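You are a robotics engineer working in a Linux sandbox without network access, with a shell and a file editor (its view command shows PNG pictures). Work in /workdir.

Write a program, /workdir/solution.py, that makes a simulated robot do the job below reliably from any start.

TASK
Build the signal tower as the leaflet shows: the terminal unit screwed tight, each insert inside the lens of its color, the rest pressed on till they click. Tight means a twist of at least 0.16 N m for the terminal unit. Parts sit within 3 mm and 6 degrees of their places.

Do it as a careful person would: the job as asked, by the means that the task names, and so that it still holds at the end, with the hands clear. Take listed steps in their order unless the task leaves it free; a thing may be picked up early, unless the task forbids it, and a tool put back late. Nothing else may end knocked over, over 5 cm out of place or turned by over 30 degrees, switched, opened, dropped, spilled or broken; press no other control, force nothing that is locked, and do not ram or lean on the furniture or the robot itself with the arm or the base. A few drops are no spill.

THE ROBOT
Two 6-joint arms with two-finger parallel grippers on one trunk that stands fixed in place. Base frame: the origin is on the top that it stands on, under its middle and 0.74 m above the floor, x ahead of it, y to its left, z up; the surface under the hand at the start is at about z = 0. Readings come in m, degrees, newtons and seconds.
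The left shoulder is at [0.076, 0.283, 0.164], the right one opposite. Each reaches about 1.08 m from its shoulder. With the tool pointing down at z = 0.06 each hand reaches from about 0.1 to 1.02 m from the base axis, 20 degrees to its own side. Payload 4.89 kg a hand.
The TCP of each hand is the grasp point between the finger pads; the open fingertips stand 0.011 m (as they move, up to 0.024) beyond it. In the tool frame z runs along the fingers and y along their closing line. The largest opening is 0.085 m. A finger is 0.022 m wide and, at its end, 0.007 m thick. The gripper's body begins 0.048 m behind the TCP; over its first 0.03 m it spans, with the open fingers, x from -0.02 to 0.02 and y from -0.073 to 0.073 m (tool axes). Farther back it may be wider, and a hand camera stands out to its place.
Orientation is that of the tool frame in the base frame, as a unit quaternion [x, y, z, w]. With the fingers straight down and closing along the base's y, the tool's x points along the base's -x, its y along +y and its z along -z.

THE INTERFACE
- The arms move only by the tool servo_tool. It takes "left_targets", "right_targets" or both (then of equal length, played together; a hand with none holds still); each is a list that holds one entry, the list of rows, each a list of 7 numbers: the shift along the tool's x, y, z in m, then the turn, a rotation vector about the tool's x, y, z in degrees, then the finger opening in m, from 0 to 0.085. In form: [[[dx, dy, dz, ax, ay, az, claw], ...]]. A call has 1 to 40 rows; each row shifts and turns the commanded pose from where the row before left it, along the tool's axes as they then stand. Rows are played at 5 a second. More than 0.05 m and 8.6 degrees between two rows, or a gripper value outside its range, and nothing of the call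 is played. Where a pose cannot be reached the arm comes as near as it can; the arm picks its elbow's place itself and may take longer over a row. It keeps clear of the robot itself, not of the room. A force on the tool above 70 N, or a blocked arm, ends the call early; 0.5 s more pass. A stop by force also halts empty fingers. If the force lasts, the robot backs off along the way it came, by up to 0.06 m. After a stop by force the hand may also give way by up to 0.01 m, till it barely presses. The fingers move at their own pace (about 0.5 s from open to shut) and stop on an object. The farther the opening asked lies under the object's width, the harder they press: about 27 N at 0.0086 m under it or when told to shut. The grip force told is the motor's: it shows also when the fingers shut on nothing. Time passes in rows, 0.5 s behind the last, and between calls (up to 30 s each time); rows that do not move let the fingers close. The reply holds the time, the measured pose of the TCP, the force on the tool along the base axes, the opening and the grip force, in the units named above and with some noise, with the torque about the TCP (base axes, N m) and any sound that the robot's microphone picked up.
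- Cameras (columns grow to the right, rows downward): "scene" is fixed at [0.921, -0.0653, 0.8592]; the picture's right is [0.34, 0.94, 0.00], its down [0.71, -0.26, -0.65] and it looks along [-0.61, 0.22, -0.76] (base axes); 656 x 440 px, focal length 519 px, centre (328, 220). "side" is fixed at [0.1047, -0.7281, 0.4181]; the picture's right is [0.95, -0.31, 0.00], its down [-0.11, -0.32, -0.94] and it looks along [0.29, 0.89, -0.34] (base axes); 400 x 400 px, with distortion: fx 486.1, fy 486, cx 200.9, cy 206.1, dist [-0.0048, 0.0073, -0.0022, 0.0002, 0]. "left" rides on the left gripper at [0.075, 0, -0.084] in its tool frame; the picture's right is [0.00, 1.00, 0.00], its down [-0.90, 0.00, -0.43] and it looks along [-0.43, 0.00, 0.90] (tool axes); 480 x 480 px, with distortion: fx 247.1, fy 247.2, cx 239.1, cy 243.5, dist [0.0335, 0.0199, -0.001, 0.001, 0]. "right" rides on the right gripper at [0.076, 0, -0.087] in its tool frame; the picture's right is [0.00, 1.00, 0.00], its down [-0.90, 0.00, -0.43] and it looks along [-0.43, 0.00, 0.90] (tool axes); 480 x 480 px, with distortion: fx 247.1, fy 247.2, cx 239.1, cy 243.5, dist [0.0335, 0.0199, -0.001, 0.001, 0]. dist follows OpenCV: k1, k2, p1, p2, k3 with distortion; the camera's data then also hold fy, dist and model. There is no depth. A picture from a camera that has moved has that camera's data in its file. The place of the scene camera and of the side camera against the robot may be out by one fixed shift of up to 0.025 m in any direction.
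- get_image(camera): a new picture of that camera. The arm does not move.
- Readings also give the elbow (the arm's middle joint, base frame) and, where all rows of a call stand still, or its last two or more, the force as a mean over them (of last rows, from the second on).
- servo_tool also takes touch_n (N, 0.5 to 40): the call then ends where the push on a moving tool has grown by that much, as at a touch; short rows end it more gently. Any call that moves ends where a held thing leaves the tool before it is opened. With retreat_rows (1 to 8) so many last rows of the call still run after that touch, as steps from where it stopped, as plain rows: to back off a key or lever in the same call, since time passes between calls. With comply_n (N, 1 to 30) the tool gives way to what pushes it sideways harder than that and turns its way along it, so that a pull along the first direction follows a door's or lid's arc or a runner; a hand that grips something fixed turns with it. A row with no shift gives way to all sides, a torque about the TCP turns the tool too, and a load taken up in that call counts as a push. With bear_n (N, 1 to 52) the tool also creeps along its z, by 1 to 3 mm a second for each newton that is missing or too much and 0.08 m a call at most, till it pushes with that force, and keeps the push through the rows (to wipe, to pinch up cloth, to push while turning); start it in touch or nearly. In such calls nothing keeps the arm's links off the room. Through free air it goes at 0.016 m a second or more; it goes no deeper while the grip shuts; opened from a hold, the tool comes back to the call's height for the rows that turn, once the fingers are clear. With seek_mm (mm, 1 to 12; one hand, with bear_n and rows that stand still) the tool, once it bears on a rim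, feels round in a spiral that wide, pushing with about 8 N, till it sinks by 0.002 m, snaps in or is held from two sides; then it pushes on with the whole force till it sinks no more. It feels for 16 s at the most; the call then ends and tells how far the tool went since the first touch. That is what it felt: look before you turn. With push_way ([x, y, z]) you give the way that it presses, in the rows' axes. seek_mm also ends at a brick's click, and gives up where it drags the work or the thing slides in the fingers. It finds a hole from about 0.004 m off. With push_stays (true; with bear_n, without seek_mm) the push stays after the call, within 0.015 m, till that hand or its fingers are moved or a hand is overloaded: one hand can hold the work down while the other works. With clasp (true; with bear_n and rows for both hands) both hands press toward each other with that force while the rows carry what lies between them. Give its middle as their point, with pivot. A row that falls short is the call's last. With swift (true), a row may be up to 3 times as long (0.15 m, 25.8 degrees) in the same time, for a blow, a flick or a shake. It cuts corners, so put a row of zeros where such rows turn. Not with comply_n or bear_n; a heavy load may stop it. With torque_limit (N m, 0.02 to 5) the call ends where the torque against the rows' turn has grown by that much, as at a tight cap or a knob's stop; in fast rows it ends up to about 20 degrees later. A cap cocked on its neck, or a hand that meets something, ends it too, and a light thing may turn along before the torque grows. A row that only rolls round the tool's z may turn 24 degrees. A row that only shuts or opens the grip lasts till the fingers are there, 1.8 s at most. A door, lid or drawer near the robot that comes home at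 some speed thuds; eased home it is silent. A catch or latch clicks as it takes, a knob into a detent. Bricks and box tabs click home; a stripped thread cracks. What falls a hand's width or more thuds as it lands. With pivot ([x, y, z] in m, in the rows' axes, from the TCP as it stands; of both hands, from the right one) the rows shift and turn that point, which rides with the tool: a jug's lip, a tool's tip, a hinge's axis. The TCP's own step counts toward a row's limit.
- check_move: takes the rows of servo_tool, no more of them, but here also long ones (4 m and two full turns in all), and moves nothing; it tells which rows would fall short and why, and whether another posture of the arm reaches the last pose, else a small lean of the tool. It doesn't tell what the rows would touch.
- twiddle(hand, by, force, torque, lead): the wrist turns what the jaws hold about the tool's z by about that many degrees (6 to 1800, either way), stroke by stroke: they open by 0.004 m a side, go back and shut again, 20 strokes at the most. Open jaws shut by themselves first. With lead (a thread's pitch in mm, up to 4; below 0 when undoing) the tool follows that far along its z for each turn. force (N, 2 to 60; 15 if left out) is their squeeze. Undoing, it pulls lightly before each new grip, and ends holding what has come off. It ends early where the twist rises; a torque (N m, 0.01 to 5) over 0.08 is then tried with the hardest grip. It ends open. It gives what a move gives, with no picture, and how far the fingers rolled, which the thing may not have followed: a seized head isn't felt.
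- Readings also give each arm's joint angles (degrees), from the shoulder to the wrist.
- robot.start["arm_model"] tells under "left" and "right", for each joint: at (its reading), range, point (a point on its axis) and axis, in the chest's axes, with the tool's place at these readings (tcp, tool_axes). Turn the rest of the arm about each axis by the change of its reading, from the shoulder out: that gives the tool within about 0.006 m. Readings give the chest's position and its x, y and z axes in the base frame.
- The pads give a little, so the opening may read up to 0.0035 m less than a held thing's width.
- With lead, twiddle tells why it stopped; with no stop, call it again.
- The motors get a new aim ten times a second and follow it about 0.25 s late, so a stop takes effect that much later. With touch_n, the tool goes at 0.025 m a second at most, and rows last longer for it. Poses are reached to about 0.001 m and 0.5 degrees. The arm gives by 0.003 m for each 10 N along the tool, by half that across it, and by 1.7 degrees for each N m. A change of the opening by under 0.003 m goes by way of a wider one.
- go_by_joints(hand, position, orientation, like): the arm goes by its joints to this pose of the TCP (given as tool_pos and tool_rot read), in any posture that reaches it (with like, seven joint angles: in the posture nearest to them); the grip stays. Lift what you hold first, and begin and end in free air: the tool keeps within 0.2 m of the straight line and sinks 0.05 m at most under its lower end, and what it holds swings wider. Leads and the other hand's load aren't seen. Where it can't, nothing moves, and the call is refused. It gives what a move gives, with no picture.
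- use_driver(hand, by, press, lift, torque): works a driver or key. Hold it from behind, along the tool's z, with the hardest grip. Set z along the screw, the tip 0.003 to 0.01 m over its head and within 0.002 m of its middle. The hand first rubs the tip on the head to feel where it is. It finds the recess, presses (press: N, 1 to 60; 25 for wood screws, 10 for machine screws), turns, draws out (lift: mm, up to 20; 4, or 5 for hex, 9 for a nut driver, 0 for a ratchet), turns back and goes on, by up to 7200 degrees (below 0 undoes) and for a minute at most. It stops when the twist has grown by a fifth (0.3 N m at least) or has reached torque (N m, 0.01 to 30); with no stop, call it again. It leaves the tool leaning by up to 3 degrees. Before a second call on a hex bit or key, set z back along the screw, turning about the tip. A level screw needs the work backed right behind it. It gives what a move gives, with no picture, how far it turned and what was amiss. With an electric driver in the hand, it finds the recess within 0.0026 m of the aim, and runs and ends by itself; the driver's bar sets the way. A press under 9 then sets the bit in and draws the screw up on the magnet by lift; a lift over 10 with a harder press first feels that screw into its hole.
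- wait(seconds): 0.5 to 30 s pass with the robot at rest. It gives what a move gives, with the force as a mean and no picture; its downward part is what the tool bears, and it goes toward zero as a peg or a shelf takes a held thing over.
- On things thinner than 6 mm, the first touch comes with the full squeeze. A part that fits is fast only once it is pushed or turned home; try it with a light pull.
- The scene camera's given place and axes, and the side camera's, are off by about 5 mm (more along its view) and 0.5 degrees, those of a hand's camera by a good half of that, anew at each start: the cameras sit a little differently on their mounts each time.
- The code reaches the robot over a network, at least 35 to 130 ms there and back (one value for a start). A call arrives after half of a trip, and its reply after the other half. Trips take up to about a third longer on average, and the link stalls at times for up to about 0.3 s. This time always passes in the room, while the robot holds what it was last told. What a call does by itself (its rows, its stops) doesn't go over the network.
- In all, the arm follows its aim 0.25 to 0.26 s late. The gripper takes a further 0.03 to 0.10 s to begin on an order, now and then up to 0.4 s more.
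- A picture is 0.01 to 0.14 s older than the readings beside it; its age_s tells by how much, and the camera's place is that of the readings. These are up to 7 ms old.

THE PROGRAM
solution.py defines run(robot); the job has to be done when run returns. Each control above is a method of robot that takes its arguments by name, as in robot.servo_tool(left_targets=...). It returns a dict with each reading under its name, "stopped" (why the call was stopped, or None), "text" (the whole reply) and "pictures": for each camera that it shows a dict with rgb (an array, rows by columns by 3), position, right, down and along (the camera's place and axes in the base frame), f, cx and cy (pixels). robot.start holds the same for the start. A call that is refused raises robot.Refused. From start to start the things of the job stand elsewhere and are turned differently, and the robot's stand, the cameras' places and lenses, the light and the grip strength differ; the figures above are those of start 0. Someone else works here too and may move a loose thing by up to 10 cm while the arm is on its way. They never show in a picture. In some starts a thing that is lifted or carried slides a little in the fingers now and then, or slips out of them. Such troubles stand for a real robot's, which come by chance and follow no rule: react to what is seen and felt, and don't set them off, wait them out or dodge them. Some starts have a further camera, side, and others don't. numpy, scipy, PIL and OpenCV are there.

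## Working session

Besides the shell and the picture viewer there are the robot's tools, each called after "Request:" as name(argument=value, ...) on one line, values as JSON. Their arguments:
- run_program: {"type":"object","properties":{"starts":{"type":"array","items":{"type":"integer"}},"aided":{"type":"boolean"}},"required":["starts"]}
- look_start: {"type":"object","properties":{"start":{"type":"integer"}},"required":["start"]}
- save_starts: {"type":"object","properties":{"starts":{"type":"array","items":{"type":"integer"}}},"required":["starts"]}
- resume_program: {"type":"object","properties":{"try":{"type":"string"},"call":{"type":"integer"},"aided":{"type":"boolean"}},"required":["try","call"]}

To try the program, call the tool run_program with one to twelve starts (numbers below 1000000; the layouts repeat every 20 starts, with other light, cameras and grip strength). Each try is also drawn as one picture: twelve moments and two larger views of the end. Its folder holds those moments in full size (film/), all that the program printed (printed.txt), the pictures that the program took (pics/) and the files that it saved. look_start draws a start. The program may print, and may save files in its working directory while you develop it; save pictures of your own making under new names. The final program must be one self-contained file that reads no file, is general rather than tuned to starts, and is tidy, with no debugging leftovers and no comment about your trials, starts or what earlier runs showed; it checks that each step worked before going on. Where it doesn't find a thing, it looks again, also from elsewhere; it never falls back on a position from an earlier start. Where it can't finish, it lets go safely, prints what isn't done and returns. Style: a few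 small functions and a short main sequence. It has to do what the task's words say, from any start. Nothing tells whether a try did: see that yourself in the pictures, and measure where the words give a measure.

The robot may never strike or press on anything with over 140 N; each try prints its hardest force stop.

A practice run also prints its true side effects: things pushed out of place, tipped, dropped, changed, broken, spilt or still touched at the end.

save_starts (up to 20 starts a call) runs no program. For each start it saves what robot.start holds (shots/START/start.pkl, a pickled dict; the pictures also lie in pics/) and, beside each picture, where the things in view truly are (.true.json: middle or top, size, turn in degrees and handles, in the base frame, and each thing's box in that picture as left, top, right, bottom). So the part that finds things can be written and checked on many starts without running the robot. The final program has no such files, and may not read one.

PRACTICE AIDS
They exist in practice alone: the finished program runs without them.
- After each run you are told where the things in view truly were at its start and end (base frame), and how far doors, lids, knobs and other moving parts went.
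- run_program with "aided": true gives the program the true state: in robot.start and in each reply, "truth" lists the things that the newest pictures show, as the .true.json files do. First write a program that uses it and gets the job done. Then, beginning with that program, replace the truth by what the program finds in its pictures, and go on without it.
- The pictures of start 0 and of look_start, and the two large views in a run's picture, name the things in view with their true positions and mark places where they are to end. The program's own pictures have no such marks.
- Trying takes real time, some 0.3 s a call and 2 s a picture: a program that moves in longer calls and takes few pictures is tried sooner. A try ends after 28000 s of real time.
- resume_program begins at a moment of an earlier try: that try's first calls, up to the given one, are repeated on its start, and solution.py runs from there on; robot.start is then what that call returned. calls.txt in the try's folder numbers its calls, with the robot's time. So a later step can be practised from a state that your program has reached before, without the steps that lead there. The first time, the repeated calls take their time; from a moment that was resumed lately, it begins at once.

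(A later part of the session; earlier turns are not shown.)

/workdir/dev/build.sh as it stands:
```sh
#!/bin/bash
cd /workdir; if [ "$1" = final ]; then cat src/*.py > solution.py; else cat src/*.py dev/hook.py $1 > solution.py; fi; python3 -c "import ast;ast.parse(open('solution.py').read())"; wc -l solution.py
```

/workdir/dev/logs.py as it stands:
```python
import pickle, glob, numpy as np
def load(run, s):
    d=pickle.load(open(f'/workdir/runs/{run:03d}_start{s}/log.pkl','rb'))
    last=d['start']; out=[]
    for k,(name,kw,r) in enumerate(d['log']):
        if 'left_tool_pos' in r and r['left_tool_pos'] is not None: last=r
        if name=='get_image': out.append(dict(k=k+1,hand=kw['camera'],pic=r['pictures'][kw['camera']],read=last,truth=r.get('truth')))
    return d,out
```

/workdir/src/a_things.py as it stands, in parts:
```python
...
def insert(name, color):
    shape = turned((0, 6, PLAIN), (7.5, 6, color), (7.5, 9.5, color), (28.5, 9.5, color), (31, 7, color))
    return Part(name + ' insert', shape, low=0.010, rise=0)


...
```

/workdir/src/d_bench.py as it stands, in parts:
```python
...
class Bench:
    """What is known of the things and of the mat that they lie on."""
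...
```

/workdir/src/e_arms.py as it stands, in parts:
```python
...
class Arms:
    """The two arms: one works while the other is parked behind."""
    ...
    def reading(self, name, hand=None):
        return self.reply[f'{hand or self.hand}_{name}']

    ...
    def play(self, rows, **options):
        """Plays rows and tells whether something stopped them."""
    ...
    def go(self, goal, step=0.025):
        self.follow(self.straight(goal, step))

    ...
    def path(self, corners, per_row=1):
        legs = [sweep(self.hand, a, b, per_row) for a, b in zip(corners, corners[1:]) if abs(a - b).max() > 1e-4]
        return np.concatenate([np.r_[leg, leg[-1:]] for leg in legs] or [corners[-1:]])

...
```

```bash
cd /workdir && for s in 0 1 2 3 4 5 6 7 8 9; do echo "== $s"; grep -E "TRACK|again|SEARCH|SETDOWN|CHECK|pop|thud|leant|Stopped|None|Traceback" runs/015_start$s/printed.txt | grep -v "touch_n.*changed by as much" | cut -c1-230; done
```

```text
== 0
the fingers missed the green lens; trying again
== 1
the terminal unit does not go into its place; trying again
[ 88 t=147] SETDOWN right
the green insert does not go into its place; trying again
[137 t=279] SETDOWN right
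the red insert does not go into its place; trying again
[239 t=414] SETDOWN right
[265 t=445] CHECK right hand would fall short: row 17 (row 17: the arm would meet the robot's body; short by 0.059 m and 0.0 degrees; no clear posture reaches the last pose from here; it does with the tool turned by [-9.0, 9.0, 7.
[266 t=445] CHECK right hand would fall short: row 18, 19, 20, 21, 22 (row 18: the arm would meet the robot's body; short by 0.019 m and 0.0 degrees; no clear posture reaches the last pose from here; it does with the tool turned b
[267 t=445] CHECK right hand would fall short: row 18, 19, 20, 21, 22 (row 18: the arm would meet the robot's body; short by 0.017 m and 0.0 degrees; no clear posture reaches the last pose from here; it does with the tool turned b
[268 t=445] CHECK right hand would fall short: row 18, 19, 20, 21, 22, 23 (row 18: the arm would meet the robot's body; short by 0.007 m and 2.0 degrees; no clear posture reaches the last pose from here; it does with the tool turn
[269 t=445] CHECK right hand would fall short: row 21, 22, 25 (row 21: the arm would meet the robot's body; short by 0.007 m and 5.0 degrees; no clear posture reaches the last pose from here; it does with the tool turned by [-9.0,
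[270 t=445] CHECK right hand would fall short: row 19, 20, 21, 22, 23, 24 (row 19: the arm would meet the robot's body; short by 0.007 m and 2.0 degrees; no clear posture reaches the last pose from here; it does with the tool turn
[271 t=445] CHECK right hand would fall short: row 17 (row 17: the arm would meet the robot's body; short by 0.02 m and 0.0 degrees; no clear posture reaches the last pose from here; it does with the tool turned by [-11.0, 7.0, 7.
[272 t=445] CHECK right hand would fall short: row 22 (row 22: the arm would meet the robot's body; short by 0.027 m and 0.0 degrees; no clear posture reaches the last pose from here; it does with the tool turned by [-11.0, 7.0, 8
[273 t=445] CHECK right hand would fall short: row 22 (row 22: the arm would meet the robot's body; short by 0.025 m and 0.0 degrees; no clear posture reaches the last pose from here; it does with the tool turned by [-11.0, 7.0, 7
[274 t=445] CHECK right hand would fall short: row 22 (row 22: the arm would meet the robot's body; short by 0.023 m and 0.0 degrees; no clear posture reaches the last pose from here; it does with the tool turned by [-11.0, 7.0, 8
[275 t=445] CHECK right hand would fall short: row 22 (row 22: the arm would meet the robot's body; short by 0.023 m and 0.0 degrees; no clear posture reaches the last pose from here; it does with the tool turned by [-11.0, 7.0, 8
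[276 t=445] CHECK right hand would fall short: row 24 (row 24: the arm would meet the robot's body; short by 0.029 m and 0.0 degrees; no clear posture reaches the last pose from here; it does with the tool turned by [-11.0, 7.0, 8
== 2
the amber insert does not go into its place; trying again
[152 t=330] SETDOWN right
[282 t=546] servo_tool {} [261.4, -50.8, 251.8] F [-0.4, 0.4, 0.7] w 0.0776 ['heard: pop']
== 3
the amber insert does not go into its place; trying again
[152 t=305] SETDOWN right
== 4
the amber insert does not go into its place; trying again
[152 t=327] SETDOWN right
== 5
the terminal unit does not go into its place; trying again
[ 82 t=150] SETDOWN right
[157 t=332] CHECK left hand would fall short: row 16, 17 (row 16: the arm would meet the robot's body; short by 0.006 m and 1.0 degrees; no clear posture reaches the last pose from here; it does with the tool turned by [3.0, 14.0,
[158 t=332] CHECK left hand would fall short: row 17, 18, 19 (row 17: the arm would meet the robot's body; short by 0.043 m and 0.0 degrees; no clear posture reaches the last pose from here; it does with the tool turned by [3.0, 1
[159 t=332] CHECK left hand would fall short: row 18, 19, 20 (row 18: the arm would meet the robot's body; short by 0.044 m and 0.0 degrees; no clear posture reaches the last pose from here; it does with the tool turned by [3.0, 1
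[160 t=332] CHECK left hand would fall short: row 16, 17, 18 (row 16: the arm would meet the robot's body; short by 0.006 m and 1.0 degrees; no clear posture reaches the last pose from here; it does with the tool turned by [3.0, 1
[161 t=332] CHECK left hand would fall short: row 17, 18, 19, 20 (row 17: the arm would meet the robot's body; short by 0.007 m and 1.0 degrees; no clear posture reaches the last pose from here; it does with the tool turned by [3.
[162 t=332] CHECK left hand would fall short: row 18, 19, 20, 21 (row 18: the arm would meet the robot's body; short by 0.016 m and 4.0 degrees; no clear posture reaches the last pose from here; it does with the tool turned by [3.
the fingers missed the amber insert; trying again
[173 t=352] CHECK left hand would fall short: row 4, 5, 6 (row 4: the arm would meet the robot's body; short by 0.001 m and 6.0 degrees; no clear posture reaches the last pose from here; it does with the tool turned by [3.0, 14.0,
[174 t=352] CHECK left hand would fall short: row 6, 7, 8 (row 6: the arm would meet the robot's body; short by 0.001 m and 6.0 degrees; no clear posture reaches the last pose from here; it does with the tool turned by [3.0, 14.0,
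[175 t=352] CHECK left hand would fall short: row 8, 9, 10 (row 8: the arm would meet the robot's body; short by 0.001 m and 5.0 degrees; no clear posture reaches the last pose from here; it does with the tool turned by [3.0, 14.0
[176 t=352] CHECK left hand would fall short: row 15, 16, 17, 18, 19 (row 15: the arm would meet the robot's body; short by 0.007 m and 2.0 degrees; no clear posture reaches the last pose from here; it does with the tool turned by
[177 t=352] CHECK left hand would fall short: row 16, 17, 18, 19, 20, 21 (row 16: the arm would meet the robot's body; short by 0.01 m and 2.0 degrees; no clear posture reaches the last pose from here; it does with the tool turned
[178 t=352] CHECK left hand would fall short: row 18, 19, 20, 21, 22 (row 18: the arm would meet the robot's body; short by 0.017 m and 2.0 degrees; no clear posture reaches the last pose from here; it does with the tool turned by
[179 t=352] CHECK left hand would fall short: row 3 (row 3: the arm would meet the robot's body; short by 0.012 m and 0.0 degrees; no clear posture reaches the last pose from here; it does with the tool turned by [-9.0, 11.0, 5.0]
[180 t=352] CHECK left hand would fall short: row 5 (row 5: the arm would meet the robot's body; short by 0.018 m and 0.0 degrees; no clear posture reaches the last pose from here; it does with the tool turned by [-9.0, 11.0, 5.0]
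[181 t=352] CHECK left hand would fall short: row 7 (row 7: the arm would meet the robot's body; short by 0.011 m and 0.0 degrees; no clear posture reaches the last pose from here; it does with the tool turned by [-9.0, 11.0, 5.0]
[182 t=352] CHECK left hand would fall short: row 19 (row 19: the arm would meet the robot's body; short by 0.013 m and 0.0 degrees; no clear posture reaches the last pose from here; it does with the tool turned by [-9.0, 11.0, 5.
[183 t=352] CHECK left hand would fall short: row 19 (row 19: the arm would meet the robot's body; short by 0.013 m and 0.0 degrees; no clear posture reaches the last pose from here; it does with the tool turned by [-9.0, 11.0, 5.
[184 t=352] CHECK left hand would fall short: row 21 (row 21: the arm would meet the robot's body; short by 0.017 m and 0.0 degrees; no clear posture reaches the last pose from here; it does with the tool turned by [-9.0, 11.0, 5.
[198 t=381]     TRACK slide amber insert [-1.  -0.3 24.9 52.6] -> [ -1.1   0.2  26.2 -52.6] tcp [268.  14. 219.] 
[234 t=448] CHECK left hand would fall short: row 28 (row 28: the arm would meet the robot's body; short by 0.064 m and 0.0 degrees; no clear posture reaches the last pose from here; it does with the tool turned by [-13.0, 7.0, 0.
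[235 t=448] CHECK left hand would fall short: row 17 (row 17: the arm would meet the robot's body; short by 0.063 m and 0.0 degrees; no clear posture reaches the last pose from here; it does with the tool turned by [-13.0, 7.0, 0.
[236 t=448] CHECK left hand would fall short: row 17 (row 17: the arm would meet the robot's body; short by 0.063 m and 0.0 degrees; no clear posture reaches the last pose from here; it does with the tool turned by [-13.0, 7.0, 0.
[237 t=448] CHECK left hand would fall short: row 20 (row 20: the arm would meet the robot's body; short by 0.063 m and 0.0 degrees; no clear posture reaches the last pose from here; it does with the tool turned by [-13.0, 7.0, 0.
[238 t=448] CHECK left hand would fall short: row 20 (row 20: the arm would meet the robot's body; short by 0.063 m and 0.0 degrees; no clear posture reaches the last pose from here; it does with the tool turned by [-13.0, 7.0, 0.
[239 t=448] CHECK left hand would fall short: row 21 (row 21: the arm would meet the robot's body; short by 0.064 m and 0.0 degrees; no clear posture reaches the last pose from here; it does with the tool turned by [-13.0, 7.0, 0.
[240 t=448] CHECK left hand would fall short: row 24, 25, 26, 27 (row 24: the arm would meet the robot's body; short by 0.021 m and 3.0 degrees; no clear posture reaches the last pose from here; it does with the tool turned by [-8
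[241 t=448] CHECK left hand would fall short: row 15, 16, 17 (row 15: the arm would meet the robot's body; short by 0.074 m and 0.0 degrees; no clear posture reaches the last pose from here; it does with the tool turned by [-8.0, 
[242 t=448] CHECK left hand would fall short: row 15, 16, 17 (row 15: the arm would meet the robot's body; short by 0.074 m and 0.0 degrees; no clear posture reaches the last pose from here; it does with the tool turned by [-8.0, 
[243 t=448] CHECK left hand would fall short: row 17, 18, 19, 20 (row 17: the arm would meet the robot's body; short by 0.038 m and 6.0 degrees; no clear posture reaches the last pose from here; it does with the tool turned by [-8
[244 t=448] CHECK left hand would fall short: row 19, 20, 21 (row 19: the arm would meet the robot's body; short by 0.013 m and 9.0 degrees; no clear posture reaches the last pose from here; it does with the tool turned by [-8.0, 
[245 t=448] CHECK left hand would fall short: row 19, 20, 21, 22 (row 19: the arm would meet the robot's body; short by 0.023 m and 9.0 degrees; no clear posture reaches the last pose from here; it does with the tool turned by [-8
[295 t=526]     TRACK slide buzzer [-9.9  7.1 68.2 98. ] -> [-21.2  13.7  81.2  89.9] tcp [113.  33. 108.] 
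the buzzer slipped out of the fingers; trying again
[298 t=530] SEARCH left
[313 t=550] SETDOWN left
[318 t=557] servo_tool {'touch_n': 3} [150.9, -184.8, 50.1] F [-1.3, 1.0, -0.7] w 0.0535 ['the left forearm leant on something, up to 79 N', 'head pan, tilt: [0.2, 69.2]', 'hardest press of base, trunk or arm so far: 78 N', 'stops
[319 t=558] servo_tool {} [151.2, -184.8, 49.5] F [-0.3, -1.0, -0.6] w 0.0778 ['the left forearm leant on something, up to 17 N', 'head pan, tilt: [0.2, 69.2]', 'hardest press of base, trunk or arm so far: 78 N', 'stops so far: 1'
[320 t=560] servo_tool {} [151.3, -184.0, 123.2] F [-0.4, 0.4, -0.1] w 0.0778 ['the left forearm leant on something, up to 8 N', 'head pan, tilt: [0.2, 69.2]', 'hardest press of base, trunk or arm so far: 78 N', 'stops so far: 1']
[337 t=599]     TRACK slide buzzer [-0.8 -0.3 12.9 60.1] -> [ -1.2   0.4  13.2 -58.8] tcp [210.  29. 300.] 
[348 t=615] CHECK right hand would fall short: row 11, 12, 13 (row 11: the arm would meet the robot's body; short by 0.007 m and 2.0 degrees; no clear posture reaches the last pose from here; it does with the tool turned by [-12.0
[349 t=615] CHECK right hand would fall short: row 14, 15, 16, 17, 18, 19 (row 14: the arm would meet the robot's body; short by 0.011 m and 0.0 degrees; no clear posture reaches the last pose from here; it does with the tool turn
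[350 t=615] CHECK right hand would fall short: row 16, 17, 18, 19, 20, 21 (row 16: the arm would meet the robot's body; short by 0.007 m and 0.0 degrees; no clear posture reaches the last pose from here; it does with the tool turn
[351 t=615] CHECK right hand would fall short: row 16, 17, 18, 19, 20, 21 (row 16: the arm would meet the robot's body; short by 0.015 m and 5.0 degrees; no clear posture reaches the last pose from here; it does with the tool turn
[352 t=615] CHECK right hand would fall short: row 18, 19, 20, 21, 22, 23 (row 18: the arm would meet the robot's body; short by 0.019 m and 3.0 degrees; no clear posture reaches the last pose from here; it does with the tool turn
[353 t=615] CHECK right hand would fall short: row 19, 20, 21, 22, 23, 24 (row 19: the arm would meet the robot's body; short by 0.013 m and 0.0 degrees; no clear posture reaches the last pose from here; it does with the tool turn
== 6
the red insert does not go into its place; trying again
[192 t=370] SETDOWN right
the red insert does not go into its place; trying again
[216 t=398] SETDOWN right
the red insert does not go into its place; trying again
[240 t=428] SETDOWN right
the red insert does not go into its place; trying again
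[264 t=457] SETDOWN right
== 7
the green insert does not go into its place; trying again
[113 t=253] SETDOWN right
the green insert does not go into its place; trying again
[137 t=283] SETDOWN right
[157 t=306]     TRACK slide green insert [ 1.  -0.2 18.7 -0.1] -> [ 1.1 -0.1 21.3 -0.4] tcp [311.  50. 175.] 
the fingers missed the green lens; trying again
[200 t=368] CHECK left hand would fall short: row 17 (row 17: the arm would meet the robot's body; short by 0.075 m and 0.0 degrees; no clear posture reaches the last pose from here; it does with the tool turned by [-4.0, 14.0, 0.
[201 t=368] CHECK left hand would fall short: row 18, 19, 20 (row 18: the arm would meet the robot's body; short by 0.054 m and 0.0 degrees; no clear posture reaches the last pose from here; it does with the tool turned by [-4.0, 
[202 t=368] CHECK left hand would fall short: row 18, 19, 20 (row 18: the arm would meet the robot's body; short by 0.053 m and 0.0 degrees; no clear posture reaches the last pose from here; it does with the tool turned by [-4.0, 
[203 t=368] CHECK left hand would fall short: row 17, 18, 19 (row 17: the arm would meet the robot's body; short by 0.008 m and 2.0 degrees; no clear posture reaches the last pose from here; it does with the tool turned by [-4.0, 
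[204 t=368] CHECK left hand would fall short: row 18, 19, 20, 21 (row 18: the arm would meet the robot's body; short by 0.009 m and 1.0 degrees; no clear posture reaches the last pose from here; it does with the tool turned by [-4
[205 t=368] CHECK left hand would fall short: row 19, 20, 21, 22 (row 19: the arm would meet the robot's body; short by 0.01 m and 3.0 degrees; no clear posture reaches the last pose from here; it does with the tool turned by [-4.
[234 t=413]     TRACK slide amber lens [ 0.   0.3 10.3 -0.2] -> [-0.3  0.5 16.3 -0.2] tcp [338.  22. 220.] 
[240 t=420] servo_tool {} [310.2, 49.2, 227.2] F [-0.1, -0.3, -1.1] w 0.0528 ['heard: pop']
the amber lens does not go into its place; trying again
[240 t=420] SETDOWN left
[258 t=442]     TRACK slide amber lens [ 0.8 -0.1 10.8  0.7] -> [-0.2  0.4 12.7 -0.4] tcp [338.  19. 221.] 
== 8
the terminal unit slipped out of the fingers; trying again
[ 83 t=147] SEARCH right
[100 t=172]     TRACK slide terminal unit [-0.1 -0.2  5.9 -0. ] -> [-302.9  -25.8  105.    89.8] tcp [259.  41. 132.] 
the terminal unit slipped out of the fingers; trying again
[103 t=175] SEARCH right
[121 t=205] SETDOWN right
[139 t=233]     TRACK slide terminal unit [ 2.  -0.4 12.3 60. ] -> [  2.6  -0.6  12.1 -60.3] tcp [312.  -0. 133.] 
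the green insert does not go into its place; trying again
[170 t=360] SETDOWN right
[234 t=463]     TRACK slide amber insert [ 1.1 -0.1 18.7  1. ] -> [ 1.1  0.4 21.2  1. ] tcp [258.   0. 180.] 
the amber insert does not go into its place; trying again
[237 t=468] SETDOWN left
the red lens slipped out of the fingers; trying again
[316 t=587] SEARCH right
== 9
[107 t=248]     TRACK slide green insert [ 4.1  0.7 25.9 59.9] -> [  4.5   0.6  25.8 -59.1] tcp [278.  92. 174.] 
the green insert does not go into its place; trying again
[113 t=255] SETDOWN right
[115 t=259]     TRACK slide green insert [  4.5   0.6  25.8 -59.1] -> [ 4.4 -0.7 24.9 60. ] tcp [138. 215. 106.] 
[131 t=280]     TRACK slide green insert [ 3.1 -0.2 27.  51.7] -> [  3.   -0.3  27.3 -52.2] tcp [278.  90. 173.] 
the green insert does not go into its place; trying again
[137 t=287] SETDOWN right
[139 t=290]     TRACK slide green insert [  3.   -0.3  27.3 -52.2] -> [ 3.2  0.1 27.3 51.7] tcp [138. 214. 102.] 
[155 t=312]     TRACK slide green insert [ 3.  -0.4 27.2 51.7] -> [  2.6   0.3  26.5 -50.4] tcp [279.  92. 176.] 
the amber insert does not go into its place; trying again
[200 t=374] SETDOWN right
the amber insert does not go into its place; trying again
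[224 t=404] SETDOWN right
```

```bash
cd /workdir && cat > dev/show.py <<'EOF'
import sys; sys.path.insert(0,'/workdir/dev')
from logs import *
from scipy.spatial.transform import Rotation
run,s,a,b=map(int,sys.argv[1:5]); key=sys.argv[5]
d,P=load(run,s); hand='right'
for k in range(a-1,b):
    name,kw,r=d['log'][k]
    if name in('check_move',): continue
    if name=='get_image': print(k+1,'image'); continue
    hand=kw.get('hand') or ('left' if 'left_targets' in kw else 'right' if 'right_targets' in kw else hand)
    p=np.array(r[hand+'_tool_pos']); R=Rotation.from_quat(r[hand+'_tool_rot']).as_matrix()@np.diag([-1,1,-1.])
    ts=[t for t in r.get('truth') or [] if key in t['name']]
    t=min(ts,key=lambda t:np.linalg.norm(t['centre']-p)) if ts else None
    ex=[l[:40] for l in r['text'].split('\n') if l.startswith(('heard','stopped','the '))]
    print(k+1,name[:5],hand[0],len(kw.get(hand+'_targets',[[]])[0]),{a:b for a,b in kw.items() if 'targ' not in a},np.round(p*1000,1).tolist(),'y%.1f l%.1f r%.1f'%(np.degrees(np.arctan2(-R[0,1],R[1,1])),np.degrees(np.arctan2(R[2,0],R[2,2])),np.degrees(R[2,1])),'F',r[hand+'_ft_force'],'w',r[hand+'_width'],t and (np.round(np.array(t['centre'])*1000).astype(int).tolist(),t['tilt']),ex or '')
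EOF
grep -n -B8 "missed the green lens" runs/015_start0/printed.txt | cut -c1-150; python3 dev/show.py 15 0 115 123 lens; echo; python3 dev/show.py 15 1 76 89 term; echo; python3 dev/show.py 15 1 126 138 insert;  echo; python3 dev/show.py 15 6 181 193 insert; echo; python3 dev/show.py 15 3 141 153 insert
```

```text
31-[ 98 t=236]   fine green insert [434.4, 138.5, 15.5] err [-0.6, -0.5, -0.5] moved [1.5, -0.8, 0.0, 0.0, 0.0] q 0.88
32-[101 t=241] servo_tool {'touch_n': 5} [434.3, 138.9, 33.3] F [0.9, -0.6, 0.1] w 0.0428 []
33-[111 t=253] servo_tool {'touch_n': 3.5} [309.6, 150.1, 100.5] F [-0.9, -0.2, 0.8] w 0.0188 ["stopped in row 11 (right hand): the force on the tool 
34-[113 t=255] === BUILD green lens right
35-[113 t=255] hover green lens right
36-[115 t=260]   hover -> right [ 0.4336 -0.2643  0.0357  0.      0.    ]
37-[116 t=260]   fine green lens [433.7, -265.4, 25.5] err [-0.3, -0.4, -0.5] moved [0.1, -1.2, 0.0, 0.0, 0.0] q 0.81
38-[119 t=265] servo_tool {'touch_n': 5} [434.0, -265.7, 35.1] F [-0.1, 0.3, 0.7] w 0.0772 []
39:the fingers missed the green lens; trying again
115 servo r 15 {} [433.2, -262.7, 112.0] y-0.1 l0.1 r-0.3 F [0.0, 0.6, 0.2] w 0.0855 ([434, -265, 26], 0) 
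116 image
117 servo r 1 {} [433.2, -262.7, 111.9] y-0.0 l0.1 r-0.3 F [-0.5, -0.4, 0.0] w 0.0772 ([434, -265, 26], 0) 
118 servo r 2 {} [434.1, -265.8, 80.4] y-0.0 l-0.2 r0.3 F [0.4, 0.5, 0.4] w 0.0772 ([451, -317, 26], 0) 
119 servo r 9 {'touch_n': 5} [434.0, -265.7, 35.1] y0.0 l0.2 r0.1 F [-0.1, 0.3, 0.7] w 0.0772 ([462, -355, 26], 0) 
120 servo r 1 {} [433.7, -265.8, 35.2] y-0.0 l0.0 r-0.5 F [-0.8, 0.4, -0.6] w 0.0772 ([462, -355, 26], 0) 
121 servo r 1 {} [433.8, -265.9, 35.1] y-0.0 l0.0 r-0.5 F [0.5, -0.1, 0.9] w 0.0003 ([462, -355, 26], 0) 
122 servo r 1 {} [433.7, -265.9, 35.0] y-0.0 l0.0 r-0.5 F [-0.4, -0.4, 0.1] w 0.0847 ([462, -355, 26], 0) 
123 servo r 3 {} [433.7, -266.0, 95.9] y-0.0 l-0.1 r0.3 F [0.7, 0.4, -0.4] w 0.0847 ([462, -355, 26], 0) 

76 servo r 1 {} [307.7, 91.9, 81.1] y45.0 l-0.1 r0.0 F [0.1, 0.5, -0.7] w 0.0773 ([307, 91, 22], 0) 
77 servo r 11 {'touch_n': 5} [307.4, 91.2, 26.6] y45.0 l0.4 r0.1 F [0.2, -0.6, -0.2] w 0.0773 ([307, 91, 22], 0) 
78 servo r 1 {} [307.5, 91.3, 28.2] y45.0 l-0.1 r0.0 F [-0.5, -1.0, 0.1] w 0.0773 ([307, 91, 22], 0) 
79 servo r 1 {} [307.2, 91.0, 28.5] y45.0 l0.0 r0.0 F [0.9, -1.0, -0.1] w 0.0536 ([307, 91, 22], 0) 
80 servo r 3 {} [306.1, 89.0, 103.2] y45.0 l-0.1 r0.0 F [-0.2, 0.8, -0.6] w 0.0536 ([306, 89, 96], 0) 
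82 servo r 7 {} [298.8, 3.1, 132.0] y-0.1 l0.0 r0.0 F [0.5, 0.5, -0.2] w 0.0536 ([298, 3, 125], 0) 
83 image
84 servo r 2 {} [262.3, -0.0, 134.8] y-0.0 l0.0 r0.0 F [-0.8, 0.1, -0.7] w 0.0536 ([262, 0, 128], 0) 
85 servo r 2 {} [258.1, 3.9, 89.9] y-0.0 l0.0 r0.0 F [0.1, 0.0, -1.3] w 0.0536 ([258, 4, 83], 0) 
86 servo r 3 {} [261.5, -3.0, 78.1] y-0.0 l0.0 r0.0 F [0.2, -0.9, -0.5] w 0.0536 ([261, -3, 71], 0) 
87 servo r 13 {'touch_n': 3.5} [262.4, -1.7, 71.8] y-0.0 l-0.1 r0.1 F [-0.5, 1.2, 0.6] w 0.0536 ([262, -2, 65], 0) ['stopped in row 6 (right hand): the force']
88 servo r 3 {} [262.2, -5.4, 146.9] y-0.0 l-0.1 r0.0 F [-0.1, 0.0, -1.5] w 0.0536 ([262, -5, 140], 0) 

126 servo r 10 {'touch_n': 5} [261.1, -116.9, 33.9] y-45.0 l0.3 r0.2 F [1.1, 0.2, -0.9] w 0.0434 ([262, -115, 16], 0) 
127 servo r 1 {} [262.7, -115.3, 34.4] y-45.0 l-0.2 r0.2 F [-0.5, 0.1, 0.5] w 0.0434 ([262, -115, 16], 0) 
128 servo r 1 {} [262.6, -115.4, 34.3] y-45.0 l-0.2 r0.2 F [-0.4, -0.1, 0.3] w 0.0188 ([262, -115, 16], 0) 
129 servo r 3 {} [262.6, -116.0, 111.1] y-45.0 l-0.1 r-0.3 F [-0.1, 0.8, 0.4] w 0.0188 ([262, -116, 93], 0) 
131 servo r 5 {} [293.3, -18.6, 175.0] y-30.1 l0.3 r-0.1 F [-0.2, 0.0, -0.8] w 0.0188 ([293, -18, 156], 0) 
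132 image
133 servo r 2 {} [260.4, -0.7, 173.9] y-30.1 l-0.3 r0.1 F [-0.1, -0.1, -0.1] w 0.0188 ([260, -1, 155], 0) 
134 servo r 2 {} [262.3, -2.0, 134.8] y-29.7 l-0.3 r0.1 F [-1.2, 0.1, -1.0] w 0.0188 ([262, -2, 116], 0) 
135 servo r 3 {} [257.6, 3.7, 118.9] y-30.1 l-0.2 r-0.1 F [-0.2, -0.8, 0.1] w 0.0188 ([257, 4, 100], 0) 
136 servo r 13 {'touch_n': 3.5} [259.1, 3.7, 107.4] y-30.1 l-0.2 r-0.1 F [-0.5, 0.4, -0.2] w 0.0188 ([259, 4, 89], 0) ['stopped in row 8 (right hand): the force']
137 servo r 4 {} [258.4, 3.1, 181.3] y-30.3 l-0.2 r-0.1 F [-0.1, -0.7, 0.0] w 0.0188 ([258, 3, 163], 0) 

181 servo r 10 {'touch_n': 5} [366.0, 71.0, 35.2] y60.1 l0.1 r-0.1 F [0.0, 0.2, -0.2] w 0.0436 ([366, 70, 16], 0) 
182 servo r 1 {} [366.9, 70.9, 34.3] y60.1 l0.1 r-0.1 F [1.0, -0.4, -0.2] w 0.0436 ([366, 70, 16], 0) 
183 servo r 1 {} [366.6, 71.2, 34.8] y59.6 l0.1 r-0.1 F [0.5, 0.5, 0.3] w 0.0189 ([366, 71, 16], 1) 
184 servo r 3 {} [365.9, 70.6, 109.0] y60.1 l-0.3 r0.2 F [-0.2, 0.2, 0.6] w 0.0189 ([366, 70, 90], 1) 
186 servo r 6 {} [280.0, 84.0, 262.3] y60.1 l0.2 r0.0 F [0.6, 0.8, 0.1] w 0.0189 ([280, 84, 243], 1) 
187 image
188 servo r 2 {} [262.0, 51.1, 263.3] y60.0 l0.2 r0.0 F [0.6, 0.7, 0.7] w 0.0189 ([262, 51, 244], 1) 
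189 servo r 2 {} [259.7, 49.0, 225.0] y60.1 l0.3 r-0.0 F [0.4, 0.5, 0.0] w 0.0189 ([259, 49, 206], 1) 
190 servo r 4 {} [260.0, 51.5, 206.6] y60.1 l0.2 r0.0 F [0.1, -0.8, -0.5] w 0.0189 ([260, 51, 187], 1) 
191 servo r 12 {'touch_n': 3.5} [259.5, 50.8, 193.6] y60.1 l0.2 r-0.1 F [1.3, 0.2, -0.3] w 0.0189 ([259, 50, 174], 0) ['stopped in row 9 (right hand): the force']
192 servo r 4 {} [258.2, 51.8, 267.7] y60.1 l0.2 r0.0 F [-0.1, -0.4, -0.2] w 0.0189 ([258, 51, 249], 1) 

141 servo r 11 {'touch_n': 5} [226.3, -24.8, 32.1] y29.5 l-0.1 r0.0 F [0.0, 1.0, 0.5] w 0.043 ([226, -24, 16], 0) 
142 servo r 1 {} [226.5, -25.0, 34.0] y30.1 l-0.1 r0.0 F [-1.1, -0.4, 0.2] w 0.043 ([226, -24, 16], 0) 
143 servo r 1 {} [226.9, -24.1, 33.9] y30.1 l-0.1 r0.0 F [0.6, 0.1, 1.0] w 0.0188 ([226, -24, 16], 1) 
144 servo r 4 {} [226.3, -23.0, 110.3] y30.1 l-0.1 r0.0 F [0.3, -0.1, 0.4] w 0.0188 ([226, -23, 92], 1) 
146 servo r 9 {} [346.6, -39.4, 218.7] y15.1 l0.1 r-0.2 F [-0.4, 0.0, -0.5] w 0.0188 ([346, -40, 201], 1) 
147 image
148 servo r 2 {} [311.2, -50.7, 218.6] y15.1 l0.1 r-0.1 F [-0.2, 0.0, -0.8] w 0.0188 ([311, -51, 200], 1) 
149 servo r 2 {} [310.9, -50.5, 179.1] y15.1 l-0.2 r0.3 F [0.8, 0.2, 0.1] w 0.0188 ([310, -51, 161], 1) 
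150 servo r 3 {} [309.7, -50.6, 162.8] y15.1 l-0.2 r0.3 F [-0.7, -0.3, 0.0] w 0.0188 ([309, -51, 145], 1) 
151 servo r 13 {'touch_n': 3.5} [311.3, -49.9, 148.7] y14.6 l0.1 r-0.1 F [-1.0, -1.0, 0.0] w 0.0188 ([311, -50, 130], 1) ['stopped in row 9 (right hand): the force']
152 servo r 4 {} [311.0, -49.8, 224.3] y14.6 l0.1 r-0.1 F [-0.4, 0.7, 0.0] w 0.0188 ([311, -50, 206], 1) 
```

```bash
cd /workdir && cat > tmp/t5.py <<'EOF'
import sys; sys.path.insert(0,'/workdir/dev')
from logs import *
from scipy.spatial.transform import Rotation as Ro
np.set_printoptions(suppress=True,linewidth=200)
run,s=map(int,sys.argv[1:3])
d,P=load(run,s); C={h:[np.array(d['start'][h+'_tool_pos']),Ro.from_quat(d['start'][h+'_tool_rot'])] for h in ('left','right')}
a,b=map(int,sys.argv[3:5]); prevJ=None
for k,(name,kw,r) in enumerate(d['log']):
    if name!='servo_tool':
        if name=='twiddle': h=kw['hand']; C[h]=[np.array(r[h+'_tool_pos']),Ro.from_quat(r[h+'_tool_rot'])]
        continue
    h='left' if 'left_targets' in kw else 'right'
    p,R=C[h]; p0=p
    for row in kw[h+'_targets'][0]:
        p=p+R.apply(row[:3]); R=R*Ro.from_rotvec(row[3:6],degrees=True)
    m=np.array(r[h+'_tool_pos']); M=Ro.from_quat(r[h+'_tool_rot'])
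    J=np.array(r[h+'_joint angles'])
    if a<=k+1<=b: print(k+1,h[0],len(kw[h+'_targets'][0]),kw.get('touch_n',''),'move',np.round((p-p0)*1000,1),'e',np.round((m-p)*1000,1),np.round((M*R.inv()).as_rotvec(degrees=True),2),'STOP' if r['stopped'] else '', np.round(J-prevJ,1) if prevJ is not None else '')
    prevJ=J
    C[h]=[p,R] if not r['stopped'] else [m,M]
EOF
python3 tmp/t5.py 15 1 60 136
```

```text
61 r 9  move [ 40.4 -60.8  -5.8] e [-0.5 -0.   2.1] [0.3  0.28 0.23]  [-18.  -11.3   0.   13.4   9.  -19.1 -79.3]
64 r 10  move [ -1.4 -87.1   6.7] e [0.  0.4 3.1] [ 0.13 -0.1   0.33]  [-22.6 -25.4   0.   25.8  16.5 -18.9 -80. ]
67 r 10  move [35.3 80.7 -8. ] e [-2.3  1.7  2.1] [-0.07  0.34  0.03]  [ 19.1  27.1   0.  -27.5 -17.1  18.9 -43.2]
70 r 9  move [51.9 32.8 15.3] e [0.1 1.  2.7] [-0.13  0.21  0.06]  [ -4.6  11.5   0.  -18.5 -20.3  -5.5 -65.5]
73 r 21  move [-20.4  70.4 -45.9] e [-1.7 -0.8  1.4] [-0.13  0.21  0.08]  [  9.7   4.3   0.    4.9  22.9   5.7 163.3]
75 r 1  move [0. 0. 0.] e [-1.6 -0.8  1.4] [-0.13  0.21  0.08]  [ 0.   0.   0.   0.   0.   0.  -0.1]
76 r 1  move [  2.2   1.7 -20.8] e [-1.1 -0.   1.8] [-0.18  0.32  0.11]  [ 0.   2.2  0.   0.6  2.7  0.  -0.1]
77 r 11 5 move [ -0.3  -0.7 -53.4] e [-1.1 -0.1  0.7] [0.16 0.09 0.14]  [-0.1  5.   0.   3.1  8.6  0.   0. ]
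78 r 1  move [-0.3 -0.1  1.1] e [-0.8  0.2  1.2] [0.12 0.19 0.17]  [ 0.  -0.1  0.  -0.4 -1.   0.   0. ]
79 r 1  move [0. 0. 0.] e [-1.1 -0.1  1.5] [0.16 0.09 0.17]  [ 0.  -0.1  0.   0.1  0.1  0.   0. ]
80 r 3  move [-0.2  0.3 74.2] e [-2.  -2.4  2. ] [0.12 0.19 0.2 ]  [  0.   -7.1   0.   -3.5 -10.7   0.   -0.1]
82 r 7  move [ -6.4 -88.5  30.5] e [-2.9  0.2  0.3] [0.12 0.19 0.08]  [ -6.  -12.3   0.   10.4  -1.9   0.   39.2]
84 r 2  move [-38.7  -2.6   1.4] e [-0.7 -0.2  1.8] [0.12 0.19 0.08]  [ 3.1 -3.   0.   2.7 -0.2  0.   3. ]
85 r 2  move [ -2.    0.3 -41.3] e [-2.9  3.4 -1.8] [0.12 0.19 0.08]  [0.7 4.5 0.  3.2 7.7 0.  0.7]
86 r 3  move [  2.1  -3.5 -13.4] e [-1.5 -0.  -0.2] [0.12 0.19 0.08]  [-0.9  0.7  0.   1.5  2.1  0.  -0.9]
87 r 13 3.5 move [ -1.3   3.3 -25.6] e [ 0.7 -2.1 19.1] [0.24 0.31 0.08] STOP [ 0.   0.9  0.   0.2  1.2 -0.1  0. ]
88 r 3  move [ 0.  0. 75.] e [-0.2 -3.7  0.1] [-0. -0.  0.]  [ -0.3  -7.7   0.   -5.4 -13.1   0.1  -0.2]
90 r 6  move [173.8 -58.6 -43.4] e [ 1.8 -3.6  2.4] [-0.28 -0.16  0.34]  [-18.6  11.1   0.   -5.4   5.7   0.4  11. ]
92 r 3  move [ -2.2   0.2 -57.3] e [ 1.3 -2.1  1.8] [ 0.08 -0.14  0.33]  [ 0.   5.5  0.   3.8  9.4 -0.7  0.4]
93 r 14 3 move [  0.5  -1.8 -27.4] e [ 0.3 -0.  10.1] [0.03 0.11 0.2 ] STOP [0.1 2.3 0.  0.5 2.4 0.2 0.1]
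94 r 1  move [0. 0. 0.] e [0. 0. 0.] [0. 0. 0.]  [0. 0. 0. 0. 0. 0. 0.]
95 r 4  move [ 0.  0. 75.] e [-0.6 -0.2  0.5] [ 0.04 -0.08 -0.  ]  [  0.1  -7.9   0.   -3.8 -11.4   0.    0. ]
97 r 9  move [ 0.6  0.2 -1.6] e [0.5 0.2 0.5] [ 0.02 -0.45  0.02]  [  0.1   0.3   0.    0.    0.5   0.3 -60. ]
99 r 1  move [0. 0. 0.] e [0.5 0.3 0.7] [-0.26 -0.28  0.02]  [ 0.1  0.1  0.  -0.3 -0.4  0.1  0.2]
100 r 1  move [ -1.3   0.1 -22.2] e [ 1.3  0.8 -1. ] [-0.32 -0.06  0.04]  [-0.2  2.2  0.   1.4  3.4 -0.4 -0.2]
101 r 11 5 move [ -0.7  -0.3 -51.3] e [-2.2  0.3 -0.3] [ 0.04 -0.08  0.05]  [ 0.   5.   0.   3.6  8.9 -0.2  0.1]
102 r 1  move [ 3.6  0.2 -0.7] e [-2.   0.7 -0.8] [-0.4  -0.2   0.07]  [ 0.3  0.6  0.  -0.8 -0.4  0.7  0.2]
103 r 1  move [0. 0. 0.] e [-2.2  0.7 -0.3] [-0.29 -0.17  0.07]  [-0.1 -0.1  0.   0.  -0.1 -0.1 -0.1]
104 r 4  move [ 0.2 -0.8 75. ] e [-1.4  0.9  0. ] [-0.21 -0.03  0.09]  [ -0.3  -7.8   0.   -4.2 -12.   -0.5  -0.3]
106 r 9  move [-175.6  102.5   30.2] e [-2.1 -0.4 -0.4] [-0.2  -0.28  0.17]  [ 22.5  -4.8   0.    0.7  -3.9   0.4 -37.6]
108 r 2  move [  0.5 -38.9  -0.2] e [-1.3  1.   0.7] [-0.27 -0.28 -0.23]  [-3.1 -4.5  0.   4.8  0.  -0.1 -2.6]
109 r 2  move [ -0.9  -1.3 -40.9] e [-0.5  0.8 -0.8] [-0.51 -0.28 -0.15]  [-0.1  3.8  0.   3.4  7.3  0.1 -0.7]
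110 r 3  move [ -0.8   0.2 -15.5] e [-1.2  0.2 -0.7] [ 0.15 -0.2  -0.07]  [-0.2  1.4  0.   1.6  3.3 -0.6 -0.1]
111 r 13 3.5 move [  0.7   0.4 -24.1] e [-1.5  0.3 11.7] [ 0.32 -0.44  0.09] STOP [0.2 1.5 0.  0.5 2.1 0.5 0.2]
112 r 1  move [0. 0. 0.] e [0.1 0.  0. ] [-0.41  0.24 -0.  ]  [ 0.1  0.2  0.  -0.3 -0.7  0.1  0. ]
113 r 1  move [ 0.3 -0.3 -0.4] e [ 1.  -0.1 -0.7] [-0.    0.32  0.  ]  [-0.5 -0.2  0.   0.5  0.9 -0.6 -0.4]
116 r 1  move [0. 0. 0.] e [0.  0.1 0. ] [0. 0. 0.]  [  0.7   0.7   0.   -0.1   0.3   1.1 120.5]
117 r 3  move [ 0.  0. 50.] e [ 0.1  0.1 -1.3] [-0.19 -0.02  0.  ]  [-0.1 -5.3  0.  -3.2 -8.5  0.   0. ]
118 r 1  move [0.  0.5 9.6] e [ 0.1 -0.8 -0.9] [0.31 0.09 0.  ]  [-0.6 -1.3  0.  -0.3 -1.3 -1.1 -0.6]
119 r 17 15 move [  0.1   0.7 -32.4] e [ 0.1 -0.9 11.2] [ 0.14 -0.11 -0.14] STOP [0.4 2.3 0.  1.  3.  0.6 0.4]
120 r 2  move [-0.1  0.3 29.9] e [-1.5  0.3  0.5] [-0.14 -0.08  0.36]  [ 0.2 -2.9  0.  -2.3 -5.2  0.  -0.4]
122 r 4  move [   3.7 -114.3  -18.8] e [0.5 1.1 1.6] [-0.2   0.07  0.33]  [-13.1 -12.6   0.   14.8   2.   -0.3   2.7]
124 r 1  move [0. 0. 0.] e [0.4 1.1 1.4] [-0.16  0.17  0.33]  [0.1 0.  0.  0.  0.  0.1 0.1]
125 r 2  move [ -1.6  -2.7 -25.6] e [ 1.8  1.3 -0.3] [-0.17  0.43  0.31]  [-0.3  3.1  0.   2.6  5.7  0.  -0.3]
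126 r 10 5 move [ -1.   -0.2 -48.3] e [-0.1 -0.1 -0.4] [-0.2   0.07  0.28]  [ 0.3  7.   0.   4.3 11.8  0.3  0.3]
127 r 1  move [1.5 1.3 0.1] e [0.  0.2 0. ] [0.05 0.09 0.25]  [-0.4  0.2  0.  -0.3 -0.2 -0.5 -0.4]
128 r 1  move [0. 0. 0.] e [-0.1  0.1 -0.1] [0.05 0.09 0.25]  [0.  0.  0.  0.1 0.  0.  0. ]
129 r 3  move [-0.1 -0.1 74.7] e [ 0.  -0.4  2. ] [-0.07  0.39  0.22]  [  0.1 -11.    0.   -6.5 -18.    0.2   0.1]
131 r 5  move [32.  96.3 64.5] e [-1.2  0.7  1.4] [-0.34  0.03  0.09]  [  8.4   9.5   0.  -19.   -9.1   0.3  -6.5]
133 r 2  move [-33.3  19.1   0.4] e [-0.8 -0.5 -0.1] [-0.26  0.05 -0.04]  [ 4.4  0.1  0.   0.1  0.1 -0.5  4.4]
134 r 2  move [ -0.4   1.4 -38.6] e [ 1.4 -3.1 -0.6] [-0.19  0.07  0.31]  [-0.3  2.9  0.   3.6  6.5 -0.1 -0.8]
135 r 3  move [ -2.3   2.5 -16.5] e [-1.  0. -0.] [-0.23  0.13  0.18]  [0.9 1.8 0.  0.8 2.6 0.1 1.5]
136 r 13 3.5 move [  2.4  -3.1 -24.6] e [-1.9  3.2 13.1] [-0.26  0.18  0.05] STOP [-0.1  1.2  0.   0.7  2.   0.  -0.1]
```

```bash
cd /workdir && cat > dev/exp1.py <<'EOF'
def run(robot):
    np.set_printoptions(suppress=True, linewidth=200, precision=1)
    bench = Bench(); arms = Arms(robot, bench); arms.hand = 'right'
    rng = np.random.default_rng(0)
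    for spot, yaw in (((0.26, -0.15), 0), ((0.31, -0.05), 45), ((0.22, -0.1), -30)):
        arms.go(np.array([*spot, 0.36, yaw, 0]))
        base = np.array(arms.reading('tool_pos')); cmd = base.copy()
        def mv(d, n, tail=0, **kw):
            nonlocal cmd
            R = Rotation.from_quat(arms.reading('tool_rot'))
            arms.play([[*R.inv().apply(np.array(d) / n), 0, 0, 0, 0.085]] * n + [[0] * 6 + [0.085]] * tail, **kw)
            cmd = cmd + d
            return (np.array(arms.reading('tool_pos')) - cmd) * 1000
        for mode in range(4):
            for rep in range(3):
                out = []
                if mode == 0: out += [mv([0, 0, -0.04], 2), mv([0, 0, -0.006], 3), mv([0, 0, -0.006], 3), mv([0, 0, -0.006], 3), mv([0, 0, -0.006], 3)]
                if mode == 1: out += [mv([0, 0, -0.04], 2, 4), mv([0, 0, -0.006], 6), mv([0, 0, -0.006], 6), mv([0, 0, -0.006], 6), mv([0, 0, -0.006], 6)]
                if mode == 2: out += [mv([0, 0, -0.04], 8), mv([0, 0, -0.012], 6, touch_n=4), mv([0, 0, -0.012], 6, touch_n=4)]
                if mode == 3:
                    e = mv([0, 0, -0.04], 2); out += [e]; goal = cmd.copy()
                    for _ in range(4):
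                        mv(goal - arms.reading('tool_pos'), 1); out += [(arms.reading('tool_pos') - goal) * 1000]
                    mv(goal - cmd + [0, 0, -0.024], 4)
                mv([0, 0, 0.064], 3)
                print(mode, ' '.join(str(np.round(o, 1)) for o in out))
EOF
dev/build.sh dev/exp1.py
```

```text
1081 solution.py
```

Request:
run_program(starts=[1], aided=true)

```text
start 1: the program ran to its end; ended at 281 s after 210 calls; force stops 0; side effects: none; picture: runs/016_start1/film.png
truly, at the start (base frame, m): led insert middle [0.262, -0.115, 0.016], turned -2.0 degrees; led insert middle [0.019, 0.251, 0.016], turned 77.0 degrees; terminal unit middle [0.307, 0.091, 0.022], turned 112.0 degrees; lens module middle [0.174, -0.097, 0.026], turned -168.0 degrees; lens module middle [0.307, -0.17, 0.026], turned -4.0 degrees; lens module middle [0.216, -0.406, 0.026], turned 8.0 degrees; buzzer middle [0.138, 0.154, 0.019], turned -29.0 degrees; top cap middle [0.496, -0.172, 0.01], turned -175.0 degrees; leaflet middle [0.478, 0.32, 0.133], turned -90.0 degrees; lamp stand middle [0.33, 0.29, 0.006], turned -90.0 degrees
truly, at the end (base frame, m): led insert middle [0.262, -0.115, 0.016], turned -2.0 degrees; led insert middle [0.257, 0.269, 0.016], turned -162.0 degrees; led insert middle [0.019, 0.251, 0.016], turned 77.0 degrees; terminal unit middle [0.307, 0.091, 0.022], turned 112.0 degrees; lens module middle [0.174, -0.097, 0.026], turned -168.0 degrees; lens module middle [0.307, -0.17, 0.026], turned -4.0 degrees; lens module middle [0.216, -0.406, 0.026], turned 8.0 degrees; buzzer middle [0.138, 0.154, 0.019], turned -29.0 degrees; top cap middle [0.496, -0.172, 0.01], turned -175.0 degrees; leaflet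 middle [0.478, 0.32, 0.133], turned -90.0 degrees; lamp stand middle [0.33, 0.29, 0.006], turned -90.0 degrees
0.8] [ 1.  -0.2  0.2] [ 0.6 -0.6  1.1] [ 1.1 -0.3  1.2] [ 1.1 -0.2  0.3]
1 [ 1.4 -0.9  2.3] [ 2.2 -0.2  1.2] [ 2.  -0.2  1.1] [2.4 0.2 0.4] [ 0.9  0.  -0.1]
1 [ 2.5 -1.  -0.7] [ 1.5 -0.3 -0.8] [ 1.7  0.  -0.6] [ 0.7 -0.5 -0.3] [ 0.6 -0.2 -0.4]
2 [ 0.4 -0.9 -0.2] [ 1.5 -1.3 -0.6] [ 1.7 -1.3 -0.3]
2 [ 2.3 -0.3 -0.6] [ 1.7 -0.5 -0.1] [ 1.1 -1.2  0. ]
2 [ 2.6 -0.8 -0.1] [ 0.3 -1.1 -0.8] [ 1.  -0.2 -0.9]
3 [ 0.9 -0.5 -1.1] [0.  0.1 0.5] [ 0.1 -1.3  0.7] [-0.1  0.2 -0.4] [0.4 1.1 0.4]
3 [ 0.2 -0.4  0.6] [ 1.   0.2 -0.3] [ 0.5 -0.7 -1.3] [-0.4  0.3  0.9] [-0.3  0.5 -0.1]
3 [ 1.2 -1.3 -0.5] [ 0.  -0.5 -0.7] [ 0.6 -0.2  0.1] [-0.1  0.9  1.2] [-0.2  0.8 -0.8]
0 [ 0.  -0.2  0.8] [-0.1 -0.2  1.5] [0.4 0.9 1.2] [0.5 0.8 0. ] [1.2 0.4 0.3]
0 [-1.7 -0.3 -0.7] [-0.5  1.2 -0.7] [0.  0.4 0.3] [-0.6  0.   1. ] [-0.6  0.  -0.3]
0 [ 0.7 -0.3 -0.5] [-0.1  0.7  0.6] [-0.7 -0.2  0.4] [-1.1  0.7  0.5] [-0.9  0.5  0.3]
1 [-1.8  2.3 -1.3] [0.  0.6 0.1] [-0.3  0.6 -0.8] [0.6 1.1 0.4] [-0.5  1.4  0.3]
1 [ 0.2 -0.4 -0.5] [1.1 0.7 0.4] [ 0.1  1.2 -0.1] [0.2 1.1 0.4] [-0.2  0.7  0.1]
1 [ 0.6 -0.3 -0.4] [0.2 0.3 0.2] [-0.8  1.6 -0.4] [0.1 1.2 0.4] [-0.1  0.  -1. ]
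2 [-0.4  0.6  0.6] [ 0.7  1.6 -1.1] [-1.2  0.3 -0.7]
2 [-0.2  0.8 -1.5] [ 0.3  0.8 -0.4] [0.2 2.  0.3]
2 [-2.   0.4 -0.6] [-0.3  0.9 -0.7] [-0.8  1.2 -0.7]
3 [-1.   0.1 -1.8] [-0.2 -0.5  0.4] [-0.5  0.4  0.1] [-0.5  0.4  0.1] [0.8 0.7 0.2]
3 [-1.9  0.6 -2.2] [ 0.9 -0.2 -0. ] [-0.4  0.7  0.7] [0.2 0.2 0.4] [ 0.4  0.2 -0.6]
3 [ 0.7  1.3 -1.3] [-0.5 -0.2  1.1] [-1.3  0.3 -1. ] [ 0.2 -0.5  0.6] [ 0.6  0.2 -0.5]
0 [-2.1 -0.4  0.6] [-0.7 -0.4  1.1] [-0.3 -1.8  0.4] [ 0.  -1.2 -0.1] [-1.4 -0.4 -0.6]
0 [ 1.3 -1.1 -2. ] [ 1.2 -0.7 -1. ] [-0.2 -0.8 -0.4] [ 0.6 -1.3 -0.1] [-0.8 -1.6  0.3]
0 [-0.6 -0.6 -0.7] [-1.1 -0.5  0.3] [-0.5 -0.4 -0.4] [-0.5 -0.2  0. ] [-0.8 -1.1 -0.8]
1 [ 0.4 -2.1 -0. ] [ 0.1 -2.8 -0.5] [-0.1 -0.9 -0.2] [ 0.7 -1.6 -0.4] [-0.6 -2.1 -1.3]
1 [-1.6 -0.1  0.8] [-0.5 -1.2 -0.8] [ 0.5 -1.7 -0.6] [-0.2 -1.4 -0.2] [-0.8 -0.7 -0.9]
1 [-0.6 -0.6  0.9] [ 0.6 -1.8 -1.2] [-0.1 -1.8 -0.7] [-0.4 -2.1 -0.8] [-0.3 -1.3 -1. ]
2 [ 0.  -2.3 -1.6] [-1.6 -1.1 -0.7] [-1.3 -2.  -1.1]
2 [ 0.2 -1.7 -0. ] [-1.3 -2.1 -0.1] [-1.4 -2.1  0.3]
2 [-0.9 -2.   0.2] [-0.6 -2.5 -0.4] [-1.3 -2.1 -0.6]
3 [-1.5 -4.  -1.1] [ 0.9 -0.5 -0.1] [ 0.1 -0.2 -0. ] [ 0.   1.4 -0.3] [-0.7  0.6  0.7]
3 [ 1. -3. -0.] [-0.9 -0.3 -0.2] [-0.2  0.5 -0.3] [-0.8 -0.5 -0.3] [-0.7  0.3 -0.4]
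3 [-1.1 -1.  -2.5] [-0.3  0.5  0.6] [ 0.2 -1.   0.6] [-0.6 -0.2 -0.3] [-0.6 -0.2 -0.3]
```

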